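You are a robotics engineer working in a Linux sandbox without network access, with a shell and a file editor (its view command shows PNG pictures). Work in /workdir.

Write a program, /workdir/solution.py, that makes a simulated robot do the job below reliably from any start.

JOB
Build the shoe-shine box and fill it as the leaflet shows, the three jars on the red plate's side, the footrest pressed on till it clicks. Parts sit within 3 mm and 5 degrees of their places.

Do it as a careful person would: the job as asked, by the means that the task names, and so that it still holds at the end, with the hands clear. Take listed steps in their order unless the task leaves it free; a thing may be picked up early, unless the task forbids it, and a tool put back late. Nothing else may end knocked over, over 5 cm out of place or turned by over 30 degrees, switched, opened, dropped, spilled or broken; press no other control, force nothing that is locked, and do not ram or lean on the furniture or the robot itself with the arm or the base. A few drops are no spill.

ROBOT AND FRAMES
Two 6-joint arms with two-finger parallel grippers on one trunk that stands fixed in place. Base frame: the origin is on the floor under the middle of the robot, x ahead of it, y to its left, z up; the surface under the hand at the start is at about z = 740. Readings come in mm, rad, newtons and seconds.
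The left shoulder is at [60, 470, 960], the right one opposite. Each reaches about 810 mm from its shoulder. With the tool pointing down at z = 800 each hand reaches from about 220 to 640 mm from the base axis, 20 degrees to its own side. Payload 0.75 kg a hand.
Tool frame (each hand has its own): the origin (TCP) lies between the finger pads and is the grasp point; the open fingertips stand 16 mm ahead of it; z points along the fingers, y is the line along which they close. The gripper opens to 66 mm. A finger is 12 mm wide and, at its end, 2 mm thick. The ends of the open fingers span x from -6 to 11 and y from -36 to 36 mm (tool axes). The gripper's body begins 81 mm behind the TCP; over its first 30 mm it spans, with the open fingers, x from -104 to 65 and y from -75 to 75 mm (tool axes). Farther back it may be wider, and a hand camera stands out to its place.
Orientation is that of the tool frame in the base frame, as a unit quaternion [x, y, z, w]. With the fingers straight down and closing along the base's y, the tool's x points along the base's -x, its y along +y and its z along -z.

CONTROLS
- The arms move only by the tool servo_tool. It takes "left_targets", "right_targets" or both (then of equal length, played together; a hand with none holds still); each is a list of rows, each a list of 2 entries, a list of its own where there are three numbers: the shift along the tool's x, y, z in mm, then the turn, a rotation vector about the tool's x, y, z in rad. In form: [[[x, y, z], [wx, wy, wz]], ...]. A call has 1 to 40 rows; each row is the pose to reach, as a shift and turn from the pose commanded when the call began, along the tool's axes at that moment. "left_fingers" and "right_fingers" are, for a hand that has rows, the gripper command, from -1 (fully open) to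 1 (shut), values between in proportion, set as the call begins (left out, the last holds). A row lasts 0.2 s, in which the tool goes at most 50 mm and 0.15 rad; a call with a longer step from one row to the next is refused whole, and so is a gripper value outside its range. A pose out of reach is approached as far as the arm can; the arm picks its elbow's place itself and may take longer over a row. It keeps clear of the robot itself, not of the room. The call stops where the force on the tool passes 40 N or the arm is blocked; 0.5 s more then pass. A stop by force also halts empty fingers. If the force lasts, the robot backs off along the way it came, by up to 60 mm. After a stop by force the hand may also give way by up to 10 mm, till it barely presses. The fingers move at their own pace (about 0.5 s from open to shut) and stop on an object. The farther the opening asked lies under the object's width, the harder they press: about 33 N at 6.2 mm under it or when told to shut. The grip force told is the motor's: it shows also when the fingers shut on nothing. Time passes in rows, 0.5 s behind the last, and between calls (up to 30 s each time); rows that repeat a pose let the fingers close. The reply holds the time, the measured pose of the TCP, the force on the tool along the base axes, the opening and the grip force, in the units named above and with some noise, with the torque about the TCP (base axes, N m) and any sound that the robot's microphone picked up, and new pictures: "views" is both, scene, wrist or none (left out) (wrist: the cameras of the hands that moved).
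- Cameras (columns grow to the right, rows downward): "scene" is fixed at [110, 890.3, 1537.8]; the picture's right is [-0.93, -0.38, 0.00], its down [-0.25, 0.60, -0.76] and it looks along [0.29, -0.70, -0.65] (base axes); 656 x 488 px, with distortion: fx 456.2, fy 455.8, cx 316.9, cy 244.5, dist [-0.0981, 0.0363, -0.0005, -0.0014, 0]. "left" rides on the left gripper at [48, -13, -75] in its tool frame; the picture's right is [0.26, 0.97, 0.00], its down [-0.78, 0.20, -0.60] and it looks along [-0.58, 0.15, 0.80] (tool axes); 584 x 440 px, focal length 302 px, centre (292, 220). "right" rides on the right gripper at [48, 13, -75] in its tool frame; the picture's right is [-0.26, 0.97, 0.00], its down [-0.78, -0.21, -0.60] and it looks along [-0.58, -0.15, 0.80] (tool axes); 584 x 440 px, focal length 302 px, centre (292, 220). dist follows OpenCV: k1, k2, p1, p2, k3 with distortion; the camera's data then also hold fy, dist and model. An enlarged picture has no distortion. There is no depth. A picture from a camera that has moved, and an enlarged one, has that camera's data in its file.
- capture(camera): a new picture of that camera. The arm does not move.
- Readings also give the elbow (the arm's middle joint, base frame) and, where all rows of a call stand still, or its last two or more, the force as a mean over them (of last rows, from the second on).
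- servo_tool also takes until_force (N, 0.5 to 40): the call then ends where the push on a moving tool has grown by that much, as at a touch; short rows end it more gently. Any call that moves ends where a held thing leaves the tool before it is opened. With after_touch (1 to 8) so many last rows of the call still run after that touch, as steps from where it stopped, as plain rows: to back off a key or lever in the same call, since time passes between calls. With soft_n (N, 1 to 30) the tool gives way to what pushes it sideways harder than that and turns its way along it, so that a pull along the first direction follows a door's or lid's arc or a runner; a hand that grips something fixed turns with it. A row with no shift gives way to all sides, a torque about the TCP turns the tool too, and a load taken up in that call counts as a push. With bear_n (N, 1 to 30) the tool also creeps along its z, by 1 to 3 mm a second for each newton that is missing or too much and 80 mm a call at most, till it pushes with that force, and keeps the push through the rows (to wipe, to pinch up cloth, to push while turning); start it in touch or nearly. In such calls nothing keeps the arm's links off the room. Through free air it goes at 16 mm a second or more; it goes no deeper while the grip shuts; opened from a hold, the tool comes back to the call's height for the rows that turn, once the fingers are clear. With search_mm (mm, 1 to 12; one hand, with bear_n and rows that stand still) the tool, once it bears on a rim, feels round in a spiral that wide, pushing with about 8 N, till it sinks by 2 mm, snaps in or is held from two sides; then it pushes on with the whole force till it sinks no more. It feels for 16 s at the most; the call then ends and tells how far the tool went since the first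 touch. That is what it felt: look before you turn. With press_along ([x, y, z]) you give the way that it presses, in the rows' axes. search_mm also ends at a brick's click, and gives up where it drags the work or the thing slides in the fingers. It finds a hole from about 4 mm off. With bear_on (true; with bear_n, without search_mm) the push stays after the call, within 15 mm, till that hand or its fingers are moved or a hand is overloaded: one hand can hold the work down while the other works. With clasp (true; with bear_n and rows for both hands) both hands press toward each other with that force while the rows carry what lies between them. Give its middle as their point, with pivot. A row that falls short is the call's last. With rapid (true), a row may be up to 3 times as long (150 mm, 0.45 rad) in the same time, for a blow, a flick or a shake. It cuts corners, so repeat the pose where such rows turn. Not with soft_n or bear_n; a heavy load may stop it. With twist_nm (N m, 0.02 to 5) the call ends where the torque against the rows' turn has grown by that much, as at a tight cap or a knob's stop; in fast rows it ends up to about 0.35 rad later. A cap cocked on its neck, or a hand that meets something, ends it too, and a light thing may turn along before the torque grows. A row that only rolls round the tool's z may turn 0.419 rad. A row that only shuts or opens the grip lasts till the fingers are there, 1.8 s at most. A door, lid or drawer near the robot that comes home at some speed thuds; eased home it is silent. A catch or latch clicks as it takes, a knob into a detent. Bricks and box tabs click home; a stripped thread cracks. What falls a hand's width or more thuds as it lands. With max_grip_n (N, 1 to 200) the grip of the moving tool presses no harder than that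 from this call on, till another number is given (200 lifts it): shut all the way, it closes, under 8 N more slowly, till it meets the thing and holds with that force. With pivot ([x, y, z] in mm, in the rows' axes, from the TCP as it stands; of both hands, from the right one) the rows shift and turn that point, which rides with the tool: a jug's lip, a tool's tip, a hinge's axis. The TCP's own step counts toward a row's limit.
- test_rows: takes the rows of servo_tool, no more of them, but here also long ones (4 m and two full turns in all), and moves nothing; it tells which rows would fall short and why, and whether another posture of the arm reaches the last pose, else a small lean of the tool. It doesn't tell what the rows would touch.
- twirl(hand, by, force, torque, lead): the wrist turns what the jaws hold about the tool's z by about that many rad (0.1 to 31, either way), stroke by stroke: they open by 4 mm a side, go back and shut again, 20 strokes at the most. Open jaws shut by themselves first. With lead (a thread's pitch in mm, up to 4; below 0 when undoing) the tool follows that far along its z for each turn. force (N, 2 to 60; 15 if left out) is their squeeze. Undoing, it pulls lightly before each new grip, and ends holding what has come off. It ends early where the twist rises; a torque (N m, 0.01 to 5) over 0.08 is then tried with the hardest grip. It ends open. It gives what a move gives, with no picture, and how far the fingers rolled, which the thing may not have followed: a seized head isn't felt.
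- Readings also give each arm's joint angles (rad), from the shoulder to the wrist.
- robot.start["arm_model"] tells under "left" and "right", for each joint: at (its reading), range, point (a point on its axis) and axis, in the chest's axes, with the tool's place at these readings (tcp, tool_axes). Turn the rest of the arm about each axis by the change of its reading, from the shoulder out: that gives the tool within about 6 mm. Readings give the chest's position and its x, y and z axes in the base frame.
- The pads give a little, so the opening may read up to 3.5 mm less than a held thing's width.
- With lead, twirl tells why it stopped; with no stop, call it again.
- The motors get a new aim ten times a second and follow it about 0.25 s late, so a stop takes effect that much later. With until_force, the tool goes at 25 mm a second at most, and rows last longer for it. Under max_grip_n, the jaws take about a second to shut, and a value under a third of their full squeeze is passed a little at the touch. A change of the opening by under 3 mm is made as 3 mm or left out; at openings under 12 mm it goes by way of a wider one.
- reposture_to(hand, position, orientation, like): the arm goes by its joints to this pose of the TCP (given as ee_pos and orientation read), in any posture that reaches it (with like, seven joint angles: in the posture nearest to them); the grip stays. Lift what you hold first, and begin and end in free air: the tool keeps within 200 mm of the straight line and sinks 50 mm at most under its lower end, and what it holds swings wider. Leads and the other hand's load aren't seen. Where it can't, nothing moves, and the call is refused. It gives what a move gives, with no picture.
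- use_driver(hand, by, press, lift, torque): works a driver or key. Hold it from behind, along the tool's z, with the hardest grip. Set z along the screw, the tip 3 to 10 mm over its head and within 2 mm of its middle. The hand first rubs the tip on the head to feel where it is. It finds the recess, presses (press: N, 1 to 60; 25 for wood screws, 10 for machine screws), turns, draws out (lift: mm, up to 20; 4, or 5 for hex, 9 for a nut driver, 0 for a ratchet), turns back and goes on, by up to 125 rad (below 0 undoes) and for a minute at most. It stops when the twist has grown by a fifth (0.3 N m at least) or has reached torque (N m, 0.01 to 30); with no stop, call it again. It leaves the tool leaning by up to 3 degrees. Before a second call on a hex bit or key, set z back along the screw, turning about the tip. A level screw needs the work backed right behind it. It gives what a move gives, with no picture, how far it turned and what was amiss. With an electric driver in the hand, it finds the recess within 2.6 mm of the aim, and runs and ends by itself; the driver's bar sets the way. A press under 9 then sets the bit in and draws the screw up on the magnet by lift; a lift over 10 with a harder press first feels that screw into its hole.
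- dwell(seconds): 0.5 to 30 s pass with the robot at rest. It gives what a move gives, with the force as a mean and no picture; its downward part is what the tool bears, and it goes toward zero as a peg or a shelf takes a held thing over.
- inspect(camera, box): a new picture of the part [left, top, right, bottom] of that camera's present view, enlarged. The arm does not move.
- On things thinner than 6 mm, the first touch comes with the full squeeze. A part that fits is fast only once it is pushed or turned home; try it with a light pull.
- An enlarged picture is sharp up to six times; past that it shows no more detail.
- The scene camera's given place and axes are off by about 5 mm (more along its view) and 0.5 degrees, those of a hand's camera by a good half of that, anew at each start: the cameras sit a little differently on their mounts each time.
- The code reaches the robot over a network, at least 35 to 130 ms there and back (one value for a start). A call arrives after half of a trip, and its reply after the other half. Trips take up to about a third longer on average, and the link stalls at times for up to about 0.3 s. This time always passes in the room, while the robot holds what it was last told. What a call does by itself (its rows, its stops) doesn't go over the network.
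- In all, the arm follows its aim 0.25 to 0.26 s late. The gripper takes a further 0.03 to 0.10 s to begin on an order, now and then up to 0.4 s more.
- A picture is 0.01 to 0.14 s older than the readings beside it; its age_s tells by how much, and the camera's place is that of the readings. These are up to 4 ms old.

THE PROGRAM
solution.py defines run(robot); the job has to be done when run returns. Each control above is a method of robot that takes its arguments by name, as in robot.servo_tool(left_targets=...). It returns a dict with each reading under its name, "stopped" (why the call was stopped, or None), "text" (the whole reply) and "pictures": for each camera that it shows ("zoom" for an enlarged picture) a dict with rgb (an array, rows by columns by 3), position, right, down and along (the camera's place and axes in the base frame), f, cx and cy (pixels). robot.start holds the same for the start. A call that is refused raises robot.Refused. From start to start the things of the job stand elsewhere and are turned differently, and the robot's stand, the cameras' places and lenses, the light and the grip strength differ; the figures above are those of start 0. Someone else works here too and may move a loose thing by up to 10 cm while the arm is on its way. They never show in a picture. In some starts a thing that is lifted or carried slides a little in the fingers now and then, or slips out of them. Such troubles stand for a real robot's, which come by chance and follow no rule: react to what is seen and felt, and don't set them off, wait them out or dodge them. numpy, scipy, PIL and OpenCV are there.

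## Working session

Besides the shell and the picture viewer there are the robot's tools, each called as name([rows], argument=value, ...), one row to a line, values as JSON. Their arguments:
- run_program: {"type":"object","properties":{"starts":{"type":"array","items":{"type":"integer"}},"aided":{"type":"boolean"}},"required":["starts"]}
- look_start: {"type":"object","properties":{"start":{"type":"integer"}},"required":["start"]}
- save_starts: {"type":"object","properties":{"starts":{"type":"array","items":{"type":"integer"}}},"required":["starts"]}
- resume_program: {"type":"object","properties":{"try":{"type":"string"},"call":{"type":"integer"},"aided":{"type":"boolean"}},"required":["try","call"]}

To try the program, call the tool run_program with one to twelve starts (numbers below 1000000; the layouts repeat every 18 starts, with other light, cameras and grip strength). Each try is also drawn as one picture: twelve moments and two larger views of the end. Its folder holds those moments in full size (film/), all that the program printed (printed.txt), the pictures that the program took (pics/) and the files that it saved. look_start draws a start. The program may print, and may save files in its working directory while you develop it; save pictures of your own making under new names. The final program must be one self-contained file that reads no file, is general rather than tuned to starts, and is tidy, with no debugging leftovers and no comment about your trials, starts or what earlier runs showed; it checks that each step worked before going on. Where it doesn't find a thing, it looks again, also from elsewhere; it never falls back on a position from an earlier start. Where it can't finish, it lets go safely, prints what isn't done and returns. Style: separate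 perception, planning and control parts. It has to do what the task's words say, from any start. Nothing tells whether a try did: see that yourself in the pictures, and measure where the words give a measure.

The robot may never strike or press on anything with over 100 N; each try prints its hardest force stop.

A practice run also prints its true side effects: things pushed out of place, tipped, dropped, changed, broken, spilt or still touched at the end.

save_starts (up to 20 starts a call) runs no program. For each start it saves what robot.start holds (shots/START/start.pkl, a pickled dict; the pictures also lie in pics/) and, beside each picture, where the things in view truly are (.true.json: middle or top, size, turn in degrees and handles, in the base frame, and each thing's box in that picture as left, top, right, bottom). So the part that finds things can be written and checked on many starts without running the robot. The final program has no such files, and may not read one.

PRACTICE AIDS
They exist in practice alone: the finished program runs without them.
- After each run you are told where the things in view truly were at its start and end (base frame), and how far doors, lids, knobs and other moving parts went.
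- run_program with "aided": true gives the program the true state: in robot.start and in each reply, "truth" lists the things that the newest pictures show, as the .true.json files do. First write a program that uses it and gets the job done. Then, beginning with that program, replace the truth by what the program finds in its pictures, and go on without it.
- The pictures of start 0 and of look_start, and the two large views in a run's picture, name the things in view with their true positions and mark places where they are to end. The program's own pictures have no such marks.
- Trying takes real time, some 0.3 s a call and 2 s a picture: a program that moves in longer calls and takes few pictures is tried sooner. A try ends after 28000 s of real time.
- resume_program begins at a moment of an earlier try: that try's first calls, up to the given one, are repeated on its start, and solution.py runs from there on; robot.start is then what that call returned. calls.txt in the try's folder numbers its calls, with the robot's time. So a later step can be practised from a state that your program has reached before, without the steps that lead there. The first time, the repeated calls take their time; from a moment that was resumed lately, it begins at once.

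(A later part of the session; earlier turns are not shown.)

View /workdir/start0/pics/000_scene.png

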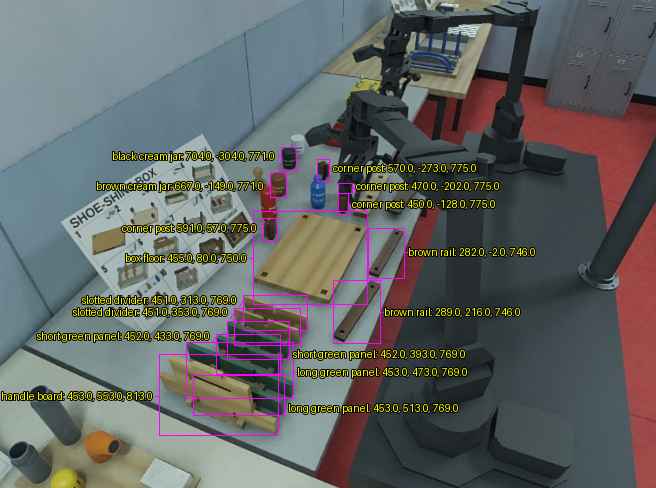

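```bash
cd /workdir; wc -l src/*; cat src/a_*; cat src/b_*
```

```text
   332 src/a_geometry.py
   151 src/b_robot.py
   156 src/c_parts.py
    92 src/d_belief.py
   345 src/e_vision.py
   259 src/f_search.py
   153 src/g_grasps.py
   190 src/h_planning.py
   201 src/i_transfer.py
   181 src/j_control.py
   341 src/k_moves.py
   110 src/l_fitting.py
    99 src/m_job.py
  2610 total
import functools
import itertools

import cv2
import numpy as np
from scipy.sparse.csgraph import dijkstra
from scipy.spatial import ConvexHull, KDTree
from scipy.spatial.transform import Rotation

# ======================================================================================
# Geometry
# ======================================================================================

RAD = np.pi / 180
UP = np.array([0.0, 0.0, 1.0])


def vec(*values):
    return np.array(values, float)


def norm(v, axis=None):
    return np.linalg.norm(v, axis=axis)


def unit(v):
    v = np.asarray(v, float)
    return v / (np.linalg.norm(v, axis=-1, keepdims=True) + 1e-12)


def wrap(angle, period=2 * np.pi):
    return (angle + period / 2) % period - period / 2


def rotation(axis, angle):
    """Rotation matrices about the axis 0, 1 or 2, for one angle or an array of them."""
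    i, j = (axis + 1) % 3, (axis + 2) % 3
    R = np.zeros(np.shape(angle) + (3, 3))
    R[..., axis, axis] = 1
    R[..., i, i] = R[..., j, j] = np.cos(angle)
    R[..., j, i] = np.sin(angle)
    R[..., i, j] = -R[..., j, i]
    return R


rot_x, rot_y, rot_z = (functools.partial(rotation, axis) for axis in range(3))


def rot_exp(w):
    return cv2.Rodrigues(np.array(w, float))[0]


def rot_log(R):
    return Rotation.from_matrix(R).as_rotvec()


def pose(R=np.eye(3), p=(0, 0, 0)):
    T = np.zeros(np.broadcast_shapes(np.shape(R)[:-2], np.shape(p)[:-1]) + (4, 4))
    T[..., :3, :3] = R
    T[..., :3, 3] = p
    T[..., 3, 3] = 1
    return T


def shift(x=0.0, y=0.0, z=0.0):
    return pose(p=np.stack(np.broadcast_arrays(x, y, z), -1))


def upright(x, y, z, yaw=0.0):
    return shift(x, y, z) @ pose(rot_z(yaw))


def inverse(T):
    R = np.swapaxes(T[..., :3, :3], -1, -2)
    return pose(R, -(R @ T[..., :3, 3:])[..., 0])


def apply(T, points):
    origin = T[:3, 3] if T.ndim == 2 else T[..., None, :3, 3]
    return np.asarray(points, float) @ np.swapaxes(T[..., :3, :3], -1, -2) + origin


def adjoint(T):
    """Turns a small motion (shift, turn) in the axes of T into the same motion in its parent's."""
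    A = np.zeros((6, 6))
    A[:3, :3] = A[3:, 3:] = T[:3, :3]
    A[:3, 3:] = np.cross(T[:3, 3], T[:3, :3].T).T
    return A


def twist(d):
    """The pose that a shift d[:3] and a rotation vector d[3:] describe."""
    return pose(rot_exp(d[3:]), d[:3])


def untwist(T):
    return np.r_[T[:3, 3], rot_log(T[:3, :3])]


def yaw_of(T):
    return float(np.arctan2(T[1, 0] - T[0, 1], T[0, 0] + T[1, 1]))


def tilt_of(T):
    return float(np.arccos(np.clip(T[2, 2], -1, 1)))


def spread(x, y, z, rx, ry, rz):
    """Standard deviations of a pose, given in mm and degrees."""
    return vec(x, y, z, rx * RAD, ry * RAD, rz * RAD)


def leeway(*deviations, at=np.eye(4)):
    """The covariance of a pose that may be off by so many mm and degrees at the pose `at` in it."""
    root = adjoint(at) * spread(*deviations)
    return root @ root.T


class Frame:
    """A pose that rides on a parent frame, or stands in the base frame."""

    def __init__(self, T=None, parent=None):
        self.T = np.eye(4) if T is None else T.copy()
        self.parent = parent

    def world(self):
        return self.T if self.parent is None else self.parent.world() @ self.T

    def chain(self):
        return [self] + ([] if self.parent is None else self.parent.chain())

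    def put(self, T):
        T = T if self.parent is None else inverse(self.parent.world()) @ T
        self.T = twist(untwist(T))

    def attach(self, parent):
        T = self.world()
        self.parent = parent
        self.put(T)

    def motions(self):
        """How the frame moves in the base frame with each of its unknown errors."""
        return adjoint(self.world())

    def correct(self, errors):
        self.T = self.T @ twist(errors)


class Shape:
    """The edges of a thing, as points with tangents, and its volume, as convex solids."""

    def __init__(self):
        self.points = np.zeros((0, 3))
        self.tangents = np.zeros((0, 3))
        self.outward = np.zeros((0, 3))
        self.edge = np.zeros(0, int)
        self.profile = None
        self.solids = []
        self.corners = []

    def _add_edge(self, points, tangents, outward):
        number = self.edge[-1] + 1 if len(self.edge) else 0
        self.points = np.vstack([self.points, points])
        self.tangents = np.vstack([self.tangents, np.broadcast_to(tangents, points.shape)])
        self.outward = np.vstack([self.outward, np.broadcast_to(outward, points.shape)])
        self.edge = np.r_[self.edge, np.full(len(points), number)]

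    def line(self, a, b, outward=(0, 0, 1)):
        a, b = vec(*a), vec(*b)
        length = norm(b - a)
        margin = min(1.0, 0.3 * length)
        along = np.linspace(margin, length - margin, max(2, int(length)))
        self._add_edge(a + along[:, None] * unit(b - a), unit(b - a), unit(outward))
        return self

    def ring(self, z, radius, x=0.0, y=0.0, facing=1.0):
        """A level circle; a radius below zero makes it the rim of a hole."""
        a = np.linspace(0, 2 * np.pi, max(24, int(6 * abs(radius))), endpoint=False)
        radial = np.c_[np.cos(a), np.sin(a), 0 * a]
        self._add_edge(vec(x, y, z) + radius * radial, np.cross(UP, radial), unit(radial + facing * UP))
        return self

    def outline(self, corners, z, facing=1.0):
        """Edges along a level polygon, whose corners run anticlockwise round the material."""
        for a, b in zip(corners, np.roll(corners, -1, axis=0)):
            self.line((*a, z), (*b, z), unit((b[1] - a[1], a[0] - b[0], 0)) + facing * UP)
        return self

    def solid(self, corners):
        corners = np.array(corners, float)
        planes = ConvexHull(corners).equations
        _, first = np.unique(planes.round(5), axis=0, return_index=True)
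        self.solids.append(planes[first])
        self.corners.append(corners)
        return self

    def block(self, box):
        return self.solid(list(itertools.product(box[0:2], box[2:4], box[4:6])))

    def lathe(self, profile):
        """A body that is round about z, from (z, radius) pairs that run from its foot to its top."""
        a = np.linspace(0, 2 * np.pi, 16, endpoint=False)
        for (z0, r0), (z1, r1) in zip(profile[:-1], profile[1:]):
            if z1 > z0:
                self.solid([(r * np.cos(t), r * np.sin(t), z) for z, r in ((z0, r0), (z1, r1)) for t in a])
        self.profile = np.array([(profile[0][0], 0), *profile, (profile[-1][0], 0)], float)
        return self

    def carved(self, add, cut=()):
        """A body of the boxes `add` less the boxes `cut`, each (x0, x1, y0, y1, z0, z1)."""
        boxes = np.array(list(add) + list(cut), float)
        grid = [np.unique(boxes[:, 2 * k:2 * k + 2]) for k in range(3)]
        full = np.zeros([len(g) - 1 for g in grid], bool)
        for n, box in enumerate(boxes):
            full[tuple(slice(*np.searchsorted(grid[k], box[2 * k:2 * k + 2])) for k in range(3))] = n < len(add)
        self._carved_edges(grid, np.pad(full, 1))
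        self._carved_solids(grid, full)
        return self

    def _carved_edges(self, grid, full):
        signs = np.array([[-1, -1], [-1, 1], [1, -1], [1, 1]])
        for k in range(3):
            u, v = [axis for axis in range(3) if axis != k]
            cells = full.transpose(u, v, k)
            for i, j in itertools.product(range(len(grid[u])), range(len(grid[v]))):
                around = [tuple(c) for c in cells[i:i + 2, j:j + 2, 1:-1].reshape(4, -1).T]
                start = 0
                for filled, run in itertools.groupby(around):
                    end = start + len(list(run))
                    if sum(filled) == 1:
                        a, b, outward = np.zeros((3, 3))
                        a[[u, v, k]] = grid[u][i], grid[v][j], grid[k][start]
                        b[[u, v, k]] = grid[u][i], grid[v][j], grid[k][end]
                        outward[[u, v]] = -signs[filled.index(True)]
                        self.line(a, b, outward)
                    start = end

    def _carved_solids(self, grid, full):
        todo = full.copy()
        while todo.any():
            low = np.argwhere(todo)[0]
            span = np.array([low, low + 1])
            for k, (end, step) in itertools.product(range(3), ((1, 1), (0, -1))):
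                while 0 <= span[end, k] + step <= full.shape[k]:
                    span[end, k] += step
                    if not full[tuple(map(slice, *span))].all():
                        span[end, k] -= step
                        break
            todo[tuple(map(slice, *span))] = False
            self.block([grid[k][span[end, k]] for k in range(3) for end in (0, 1)])

    def done(self):
        corners = np.vstack(self.corners)
        self.low, self.high = corners.min(0), corners.max(0)
        self.middle = (self.low + self.high) / 2
        self.radius = norm(self.high - self.low) / 2
        self.planes = np.vstack(self.solids)
        self.first_plane = np.cumsum([0] + [len(s) for s in self.solids[:-1]])
        return self

    def skin(self, spacing):
        """Points all over the surface, about `spacing` apart."""
        points = [np.vstack(self.corners)]
        for corners in self.corners:
            for a, b, c in corners[ConvexHull(corners).simplices]:
                n = int(2 * max(norm(a - b), norm(b - c), norm(a - c)) / spacing) + 1
                i, j = np.triu_indices(n + 1)
                points.append(a + np.outer(i / n, b - a) + np.outer(1 - j / n, c - a))
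        points = np.vstack(points)
        points = points[self.distance(points) > -0.01]
        return points[np.unique((points / spacing).round(), axis=0, return_index=True)[1]]

    def spots(self):
        """Some points spread evenly through the volume."""
        points = np.random.default_rng(0).uniform(self.low, self.high, (3000, 3))
        return points[self.distance(points) < 0][:120]

    def contour(self, eye):
        """Edge points, tangents, outward directions and edge numbers as seen from `eye`."""
        parts = [(self.points, self.tangents, self.outward, self.edge)]
        if self.profile is not None:
            for n, (z, r, a, along, outward) in enumerate(self._silhouette(eye)):
                radial = np.c_[np.cos(a), np.sin(a), 0 * a]
                axes = np.stack([np.broadcast_to(UP, radial.shape), radial, np.cross(UP, radial)], 2)
                points = np.outer(z, UP) + r[:, None] * radial
                parts.append((points, axes @ along, axes @ outward, np.full(len(z), 1000 + n)))
        return [np.concatenate(column) for column in zip(*parts)]

    def _silhouette(self, eye):
        """Runs of the round body's outline: heights, radii and angles, then the tangent and the
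        outward direction, each as (up, out, round)."""
        away, bearing = np.hypot(eye[0], eye[1]) + 1e-6, np.arctan2(eye[1], eye[0])
        steps = np.diff(self.profile, axis=0)
        normals = unit(steps[:, ::-1] * (-1, 1))
        level = (normals * self.profile[:-1]).sum(1) - normals[:, 0] * eye[2]
        limits = np.arccos(np.clip(level / (normals[:, 1] * away + 1e-9), -1, 1))
        for k, side in itertools.product(range(len(steps)), (-1, 1)):
            if 0 < limits[k] < np.pi and norm(steps[k]) > 3:
                along = unit(steps[k])
                z, r = (self.profile[k] + np.outer(np.arange(0.7, norm(steps[k]) - 0.5), along)).T
                yield z, r, np.full(len(z), bearing + side * limits[k]), np.r_[along, 0], np.r_[normals[k], 0]
            if k and steps[k - 1] @ normals[k] > 0:
                z, r = self.profile[k]
                low, high = sorted(limits[k - 1:k + 1])
                a = bearing + side * np.arange(low + 0.5 / r, high, 1 / r)
                yield np.full(len(a), z), np.full(len(a), r), a, UP, np.r_[unit(normals[k - 1] + normals[k]), 0]

    def _spans(self, points, eye):
        """Where, as shares of the way from each point to `eye`, that way enters and leaves each solid."""
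        a = points @ self.planes[:, :3].T + self.planes[:, 3]
        b = eye @ self.planes[:, :3].T + self.planes[:, 3]
        slope = np.where(np.abs(a - b) < 1e-9, 1e-9, a - b)
        t = a / slope
        enter = np.maximum.reduceat(np.where(slope > 0, t, 0), self.first_plane, axis=1).clip(0, None)
        leave = np.minimum.reduceat(np.where(slope < 0, t, 1), self.first_plane, axis=1).clip(None, 1)
        return enter, leave

    def crossing(self, points, eye):
        """How many mm of the way from each point to `eye` (one, or one for each) lie inside the shape."""
        enter, leave = self._spans(points, eye)
        return (leave - enter).clip(0, None).max(1) * norm(points - eye, 1)

    def free_share(self, points, eye):
        """What share of the way from `eye` to each point lies before the shape."""
        enter, leave = self._spans(points, eye)
        return 1 - np.where(leave > enter, leave, 0).max(1)

    def distance(self, points):
        """A lower bound of each point's distance from the shape, below zero inside it."""
        a = points @ self.planes[:, :3].T + self.planes[:, 3]
        return np.maximum.reduceat(a, self.first_plane, axis=1).min(1)


# ======================================================================================
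# The robot's build
# ======================================================================================

SIDES = ("left", "right")
SHOULDER = {"left": vec(60, 470, 960), "right": vec(60, -470, 960)}
HANDED = {"left": -1.0, "right": 1.0}
ELBOW_OFFSET, FOREARM, HAND_LENGTH = vec(60, 0, 300), 300.0, 199.8
JOINT_AXES = (2, 1, 1, 0, 1, 0)
JOINT_LOW = vec(-0.9, -1.7, 0.26, -2.9, 0.2, -2.95)
JOINT_HIGH = vec(2.2, 1.208, 2.7, 2.9, 2.1, 2.95)
FLANGE = pose(rot_y(np.pi / 2), (HAND_LENGTH, 0, 0))
FINGERS_DOWN = np.diag([-1.0, 1.0, -1.0])
FINGER_TIP = vec(3.3, 0, 16)
FULL_GAP = 66.0
CAMERA_MOUNT = {"left": pose(rot_exp(vec(-31.2, -24.0, 72.42) * RAD), (48.3, -13, -74.8)),
                "right": pose(rot_exp(vec(-25.7, -33.42, 100.8) * RAD), (48.3, 13, -74.8))}
FOCAL, PICTURE_SIZE = 302.1, vec(584, 440)


def joint_frames(side, q):
    """The frames behind the six joints and, last, the tool's; q may hold many postures."""
    q = np.asarray(q, float)
    places = (SHOULDER[side], (0, 0, 0), ELBOW_OFFSET, (FOREARM, 0, 0), (0, 0, 0), (0, 0, 0))
    frames = [np.eye(4)]
    for k, (axis, place) in enumerate(zip(JOINT_AXES, places)):
        angle = q[..., k] * (1 if axis == 1 else HANDED[side]) - (k == 2) * np.pi / 2
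        frames.append(frames[-1] @ pose(rotation(axis, angle), place))
    return frames[1:] + [frames[-1] @ FLANGE]


def tool_pose(side, q):
    return joint_frames(side, q)[-1]


def joint_motions(side, q):
    """The tool's motion (shift at the base's origin, turn) for each joint, as columns."""
    return np.array([adjoint(T)[:, 3 + axis] * (1 if axis == 1 else HANDED[side])
                     for T, axis in zip(joint_frames(side, q), JOINT_AXES)]).T


def joints_for(side, T):
    """The elbow-up postures for the tool poses T; out of reach, the elbow is straight."""
    upper = norm(ELBOW_OFFSET)
    bend = np.arctan2(ELBOW_OFFSET[0], ELBOW_OFFSET[2])
    wrist = T[..., :3, 3] - HAND_LENGTH * T[..., :3, 2] - SHOULDER[side]
    d = norm(wrist, -1)
    waist = np.arctan2(wrist[..., 1], wrist[..., 0])
    shoulder = (np.arccos(wrist[..., 2] / d) - bend
                - np.arccos(np.clip((upper ** 2 + d ** 2 - FOREARM ** 2) / (2 * upper * d), -1, 1)))
    elbow = np.pi + bend - np.arccos(np.clip((upper ** 2 + FOREARM ** 2 - d ** 2) / (2 * upper * FOREARM), -1, 1))
    M = rot_y(np.pi / 2 - shoulder - elbow) @ rot_z(-waist) @ T[..., :3, :3] @ FLANGE[:3, :3].T
    g = HANDED[side]
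    return np.stack([g * waist, shoulder, elbow, g * np.arctan2(M[..., 1, 0], -M[..., 2, 0]),
                     np.arccos(np.clip(M[..., 0, 0], -1, 1)), g * np.arctan2(M[..., 0, 1], M[..., 0, 2])], -1)


def joint_room(q):
    """About how far, in rad, a posture is from the ends of the joints' useful ranges."""
    return np.minimum((q - JOINT_LOW) / (1, 1, 1.8, 1, 1, 1), (JOINT_HIGH - q) / (1, 1.27, 1, 1, 1, 1)).min(-1)


def weight_torques(q):
    """What the arm's own weight puts on each joint, in N m."""
    _, shoulder, elbow, roll, pitch, _ = np.moveaxis(q, -1, 0)
    sin, cos = np.sin(shoulder + elbow), np.cos(shoulder + elbow)
    hand = 90 * (sin * np.cos(pitch) + cos * np.cos(roll) * np.sin(pitch))
    forearm = hand + 1.5 * FOREARM * sin
    upper = forearm + 2.5 * (ELBOW_OFFSET[0] * np.cos(shoulder) + ELBOW_OFFSET[2] * np.sin(shoulder))
    wrist = 90 * (sin * np.cos(roll) * np.cos(pitch) + cos * np.sin(pitch))
    return 0.008 * np.stack([0 * hand, upper, forearm, -90 * sin * np.sin(roll) * np.sin(pitch), wrist, 0 * hand], -1)


def tool_turn(heading, lean):
    """The tool's axes with the fingers down and leaning forward, toward the compass `heading`."""
    return rot_z(heading) @ rot_y(-np.asarray(lean)) @ FINGERS_DOWN


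def finger_shape(sign):
    """One finger, with the inner face of its tip at y = 0."""
    def section(z, x0, x1, y0, y1):
        return np.array([(x0, y0, z), (x1, y0, z), (x1, y1, z), (x0, y1, z)]) * (1, sign, 1)

    tip, middle = section(16, -1.54, 8.25, 0, 2.16), section(-25, -15.57, 16.89, 3.72, 18.86)
    root = section(-60, -28, 28, 6.9, 30)
    shape = Shape().line(tip[0], tip[1])
    for k in (0, 2):
        shape.line(tip[k], middle[k] + 0.3 * (middle[k] - tip[k]), middle[k] - middle.mean(0))
    shape.solid(np.r_[tip, middle]).solid(np.r_[middle, root])
    return shape.solid(np.r_[root, section(-80, -18, 23, 6.9, 30)]).done()


FINGER_SHAPES = {sign: finger_shape(sign) for sign in (-1, 1)}
PALM_SHAPE = (Shape().block((-16, 28, -77, 77, -105, -80)).block((28, 66, -36, 36, -108, -74))
              .block((-112, -38, -28, 28, -145, -101)).block((-38, 38, -36, 36, -235, -100)).done())
FOREARM_SHAPE = Shape().block((-35, FOREARM, -36, 36, -28, 28)).done()
UPPER_ARM_SHAPE = Shape().block((-30, 30, -45, 45, 0, 330)).block((-30, 90, -45, 45, 270, 330)).done()


class Linkage(Frame):
    """Where a tool truly is: its reading, corrected for the errors of the arm's build.

    The errors are the joints' offsets, their sag under the arm's weight, a rest that changes
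    as the arm moves, and the shoulder's own place.
    """

    OFFSET, SAG, REST, BASE = slice(0, 6), slice(6, 12), slice(12, 18), slice(18, 24)
    REST_SPREAD = vec(0.04, 0.04, 0.05, 0.07, 0.07, 0.07) * RAD
    SPREAD = np.r_[np.full(6, 1.5 * RAD), vec(0, 0.001, 0.002, 0.004, 0.004, 0), REST_SPREAD,
                   spread(3, 3, 3, 0.2, 0.2, 0.01)]

    def __init__(self, side):
        super().__init__()
        self.side = side
        self.errors = np.zeros(len(self.SPREAD))
        self.q = np.zeros(6)

    def offsets(self, q):
        e = self.errors
        return e[self.OFFSET] + e[self.SAG] * weight_torques(q) + e[self.REST]

    def base(self):
        return pose(p=SHOULDER[self.side]) @ twist(self.errors[self.BASE]) @ pose(p=-SHOULDER[self.side])

    def true_pose(self, q):
        return self.base() @ tool_pose(self.side, q + self.offsets(q))

    def readings_for(self, T):
        """The joint readings at which the tool truly has the pose T."""
        q = joints_for(self.side, inverse(self.base()) @ T)
        return q - self.offsets(q - self.errors[self.OFFSET])

    def note(self, q, belief):
        """Takes new joint readings; the rest of the error fades with the way gone."""
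        kept, fresh = np.ones(len(self.errors)), np.zeros(len(self.errors))
        kept[self.REST] = np.exp(-norm(q - self.q))
        fresh[self.REST] = self.REST_SPREAD * np.sqrt(1 - kept[self.REST] ** 2)
        belief.fade(self, kept, fresh)
        self.q = q
        self.correct(self.errors * (kept - 1))

    def motions(self):
        joints = adjoint(self.base()) @ joint_motions(self.side, self.q + self.offsets(self.q))
        return np.c_[joints, joints * weight_torques(self.q), joints,
                     adjoint(pose(p=SHOULDER[self.side]))]

    def correct(self, errors):
        self.errors = self.errors + errors
        self.T = self.true_pose(self.q)
```

```bash
cd /workdir; cat src/c_*; cat src/d_*
```

```text
# ======================================================================================
# The kit
# ======================================================================================

TABLE_Z = 740.0
RACK_PITCH, RACK_BASE = 40.0, 6.0
WALL = 46.0
POST_X, POST_Y, DIVIDER_X = 125.0, 78.0, 40.0
ITEM_X, ITEM_Y = 80.0, 39.0
QUARTERS = np.arange(4) * np.pi / 2
HALVES = np.arange(2) * np.pi


def square(x, y, half, z0, z1):
    return x - half, x + half, y - half, y + half, z0, z1


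def floor_shape():
    holes = [square(x, y, 7.4, -12, 0) for x in (-POST_X, POST_X) for y in (-POST_Y, POST_Y)]
    return Shape().carved([(-145, 145, -98, 98, -17, 0)], holes).done()


def post_shape():
    shape = Shape().carved([square(0, 0, 14, 0, 46), square(0, 0, 6.9, -12, 0)],
                           [(8, 14, -5.6, 5.6, 0, 46), (-5.6, 5.6, 8, 14, 0, 46)])
    return shape.lathe([(46, 4.5), (56.5, 4.5), (58, 3)]).done()


def panel_shape(half, grooves, width):
    return Shape().carved([(-half, half, -5, 5, 0, WALL)],
                          [(x - width / 2, x + width / 2, 1, 5, 0, WALL) for x in grooves]).done()


def divider_shape():
    return Shape().carved([(-76.5, 76.5, -3, 3, 0, WALL)], [(-5.6, 5.6, -3, 3, 22, WALL)]).done()


def handle_shape():
    slots = [(x - 3.6, x + 3.6, -5, 5, 0, 23.2) for x in (-DIVIDER_X, DIVIDER_X)]
    return Shape().carved([(-123.5, 123.5, -5, 5, 0, WALL), (-80, 80, -5, 5, 0, 125), (-30, 30, -5, 5, 0, 135)],
                          slots + [(-42, 42, -5, 5, 74, 102)]).done()


def rail_shape():
    shape = Shape().carved([(-95, 95, -14, 14, 0, 12)])
    return shape.ring(12, -5.2, -POST_Y).ring(12, -5.2, POST_Y).done()


def round_shape(*profile):
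    return Shape().lathe(profile).done()


def footrest_shape():
    half = np.array([(-100, 12), (-96, 19.5), (-88, 22.5), (-60, 22), (-18.5, 19.3), (20, 24.5), (50, 28),
                     (74, 25.5), (92, 19), (101, 11), (104.5, 3)])
    rim = np.r_[half * (1, -1), half[::-1]]
    shape = Shape().outline(rim, 21)
    for part in (rim[rim[:, 0] <= -18.5], rim[rim[:, 0] >= -18.5]):
        shape.solid([(x, y, z) for x, y in part for z in (11, 21)])
    for x in (-80, -66, -52, 30, 44, 58, 72):
        shape.outline(vec((-3, -19), (-3, 19), (3, 19), (3, -19)) + (x, 0), 21.7)
    return shape.carved([(-60, 60, -18, 18, 0, 11)], [(-30.6, 30.6, -5.6, 5.6, 0, 10)]).done()


def holder_shape():
    holes = [square(x, 0, 8, 3, 16) for x in (-90, -30, 30, 90)]
    return Shape().carved([(-108.3, 108.3, -22, 22, 0, 16)], holes).done()


def leaflet_shape():
    sheet = np.array([(0, -215, 2), (0, 215, 2), (147, 215, 257), (147, -215, 257)])
    shape = Shape().solid(np.r_[sheet, sheet + (4, 0, -2)])
    for a, b in zip(sheet, np.roll(sheet, 1, axis=0)):
        shape.line(a, b, (a + b) / 2 - sheet.mean(0))
    return shape.done()


class Kind:
    """What the things of one name have in common.

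    `same` lists the turns about z that leave such a thing as it is (None: it is round), and `alike`
    those that change only a detail. `band` is the range of heights over which it has its colour.
    `falls` are the rolls, in degrees, at which it can come to lie. `chance` is the share of its
    edges that may seem to fit a picture where it is not.
    """

    def __init__(self, name, shape, colour, same=(0.0,), alike=(0.0,), band=(-99, 999), falls=(90,), chance=0.35):
        self.name, self.shape, self.colour, self.band, self.falls = name, shape, colour, band, falls
        self.round = same is None
        self.same = np.arange(24) * np.pi / 12 if self.round else np.array(same)
        self.alike = np.array(alike)
        self.roughness, self.chance = (0.3, 0.19) if self.round else (0.12, chance)

    def details(self):
        """The edge points by which the look-alike turns differ."""
        points, tree = self.shape.points, KDTree(self.shape.points)
        return KDTree(points[tree.query(points @ rot_z(self.alike).swapaxes(1, 2))[0].max(0) > 1.5])


JAR_SHAPE = round_shape((0, 21), (1.5, 22.5), (46.8, 22.5), (46.8, 23.5), (60.3, 23.5), (62, 22))
BOTTLE_SHAPE = round_shape((0, 20), (2, 21.8), (73.2, 21.8), (84, 11.8), (102.5, 11.8), (103.7, 10.6))
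BRUSH_SHAPE = round_shape((0, 19.5), (19, 19.5), (19, 22.6), (28.2, 22.6), (30, 20.8), (30, 8.9), (55, 8.9),
                          (60.8, 14.8), (73, 14.8), (80.8, 8.1))
CAN_SHAPE = round_shape((0, 18.9), (4, 21.8), (70, 21.8), (74, 21), (102, 21), (103.8, 19.1))
FLOOR = Kind("box floor", floor_shape(), "tan", alike=HALVES, chance=0.28)
POST = Kind("corner post", post_shape(), "walnut", alike=QUARTERS, band=(-99, 46.5), chance=0.3)
LONG_PANEL = Kind("long panel", panel_shape(116.5, (-DIVIDER_X, DIVIDER_X), 7.2), "green", alike=HALVES)
SHORT_PANEL = Kind("short panel", panel_shape(69.5, (0,), 11.2), "green", alike=HALVES)
DIVIDER = Kind("divider", divider_shape(), "tan", same=HALVES, falls=(90, 180))
HANDLE = Kind("handle board", handle_shape(), "tan", same=HALVES)
RAIL = Kind("rail", rail_shape(), "walnut", same=HALVES)
BLACK_JAR = Kind("black jar", JAR_SHAPE, "black", None, band=(7, 999), falls=(89, 180))
BROWN_JAR = Kind("brown jar", JAR_SHAPE, "brown", None, band=(7, 999), falls=(89, 180))
WHITE_JAR = Kind("white jar", JAR_SHAPE, "white", None, band=(7, 999), falls=(89, 180))
BOTTLE = Kind("bottle", BOTTLE_SHAPE, "blue", None, band=(9, 999))
BRUSH = Kind("brush", BRUSH_SHAPE, "tan", None, falls=(85, 100))
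CAN = Kind("can", CAN_SHAPE, "red", None, band=(9, 999))
FOOTREST = Kind("footrest", footrest_shape(), "walnut", alike=HALVES, band=(11.5, 21.3), falls=(50, 90, 180))
HOLDER = Kind("post holder", holder_shape(), "tan", same=HALVES, falls=())
LEAFLET = Kind("leaflet", leaflet_shape(), "white")
RACK = Kind("rack", Shape().block((-75, 75, -26, 26, -RACK_BASE, 20)).done(), "tan")
BOARDS = (LONG_PANEL, SHORT_PANEL, DIVIDER, HANDLE)
KIT = {LONG_PANEL: 2, SHORT_PANEL: 2, HANDLE: 1, DIVIDER: 2, LEAFLET: 1, HOLDER: 1, FOOTREST: 1, RAIL: 2,
       BOTTLE: 1, CAN: 1, BRUSH: 1, BROWN_JAR: 1, BLACK_JAR: 1, POST: 4, WHITE_JAR: 1}
NEEDED = {kind: number for kind, number in KIT.items() if kind not in (LEAFLET, HOLDER)}
FINGER = {sign: Kind("finger", shape, "black") for sign, shape in FINGER_SHAPES.items()}
PALM = Kind("palm", PALM_SHAPE, "black")
LOWER_LINK = Kind("forearm", FOREARM_SHAPE, "black")
UPPER_LINK = Kind("upper arm", UPPER_ARM_SHAPE, "black")


class Body(Frame):
    """A thing of some kind at some pose. One that is built in has a `seat` in its parent's frame,
    and the covariance `play` round it."""

    seat = play = None
    turn_evidence = 0.0

    def __init__(self, kind, T=None, parent=None):
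        super().__init__(T, parent)
        self.kind, self.shape = kind, kind.shape


def wobble(body, size):
    """The covariance of a move that takes a body's corners about `size` mm from their places."""
    x, y, z = np.maximum(-body.shape.low, body.shape.high)
    angles = size / np.maximum(np.hypot((y, x, x), (z, z, y)), 40) / RAD
    return leeway(0.7 * size, 0.7 * size, 0.5 * size, *angles)


def swivel(held, times=1.0):
    """The covariance of the move that a light knock gives a thing between the fingertips."""
    return times ** 2 * leeway(0.3, 0.06, 0.3, 0.13, 2.5, 0.13, at=inverse(held.T) @ shift(2.5, 0, 11))


# ======================================================================================
# Perception: what is known, and how well
# ======================================================================================

class Belief:
    """A Kalman filter over the small errors of all frames: arms, cameras and things."""

    def __init__(self):
        self.P = np.zeros((0, 0))
        self.slots = {}

    def add(self, frame, deviations):
        """Begins anew with a frame, whose errors have these standard deviations."""
        if frame not in self.slots:
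            self.slots[frame] = slice(len(self.P), len(self.P) + len(deviations))
            self.P = np.pad(self.P, (0, len(deviations)))
        self.fade(frame, 0.0, deviations)

    def begin(self, frame, covariance):
        self.add(frame, np.zeros(6))
        self.P[self.slots[frame], self.slots[frame]] = covariance

    def remove(self, frame):
        gone = self.slots.pop(frame)
        self.P = np.delete(np.delete(self.P, gone, 0), gone, 1)
        size = gone.stop - gone.start
        self.slots = {f: s if s.start < gone.start else slice(s.start - size, s.stop - size)
                      for f, s in self.slots.items()}

    def save(self):
        return self.P.copy(), {frame: dict(vars(frame)) for frame in self.slots}

    def restore(self, saved):
        self.P = saved[0].copy()
        for frame, state in saved[1].items():
            vars(frame).update(state)

    def fade(self, frame, kept, deviations):
        """Keeps a share of a frame's errors and adds fresh ones."""
        slot = self.slots[frame]
        scale = np.ones(len(self.P))
        scale[slot] = kept
        self.P *= np.outer(scale, scale)
        self.P[slot, slot] += np.diag(np.square(deviations))

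    def loosen(self, frame, covariance):
        """Allows for an unknown small move of a frame."""
        self.P[self.slots[frame], self.slots[frame]] += covariance

    def jacobian(self, frame, reference=None):
        """How the errors move `frame` against `reference`, in the frame's own axes."""
        J = np.zeros((6, len(self.P)))
        chain, other = frame.chain(), reference.chain() if reference else []
        for link in chain + other:
            if link in self.slots and (link in chain) != (link in other):
                J[:, self.slots[link]] = link.motions() * (1 if link in chain else -1)
        return adjoint(inverse(frame.world())) @ J

    def doubt(self, frame, reference=None):
        J = self.jacobian(frame, reference)
        return J @ self.P @ J.T

    def attach(self, frame, parent):
        J = self.jacobian(frame, parent)
        change = np.eye(len(self.P))
        change[self.slots[frame]] = J
        self.P = change @ self.P @ change.T
        frame.attach(parent)

    def turn(self, frame, change):
        """Gives a frame other axes, without moving what is known of its errors."""
        slot = self.slots[frame]
        self.P[slot] = adjoint(inverse(change)) @ self.P[slot]
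        self.P[:, slot] = self.P[:, slot] @ adjoint(inverse(change)).T
        frame.T = frame.T @ change

    def update(self, frame, reference, measured, information, pull=0.0):
        """Takes in a measurement of `frame` in `reference`, given by its information matrix and
        its gradient `pull` at the pose `measured`."""
        made = np.zeros(len(self.P))
        for _ in range(2):
            J = self.jacobian(frame, reference)
            gain = self.P @ J.T @ np.linalg.inv(np.eye(6) + information @ J @ self.P @ J.T)
            lack = untwist(inverse(frame.world()) @ reference.world() @ measured)
            step = gain @ (information @ (lack + J @ made) + pull) - made
            for link, slot in self.slots.items():
                link.correct(step[slot])
            made += step
        self.P -= gain @ information @ J @ self.P
        self.P = (self.P + self.P.T) / 2
```

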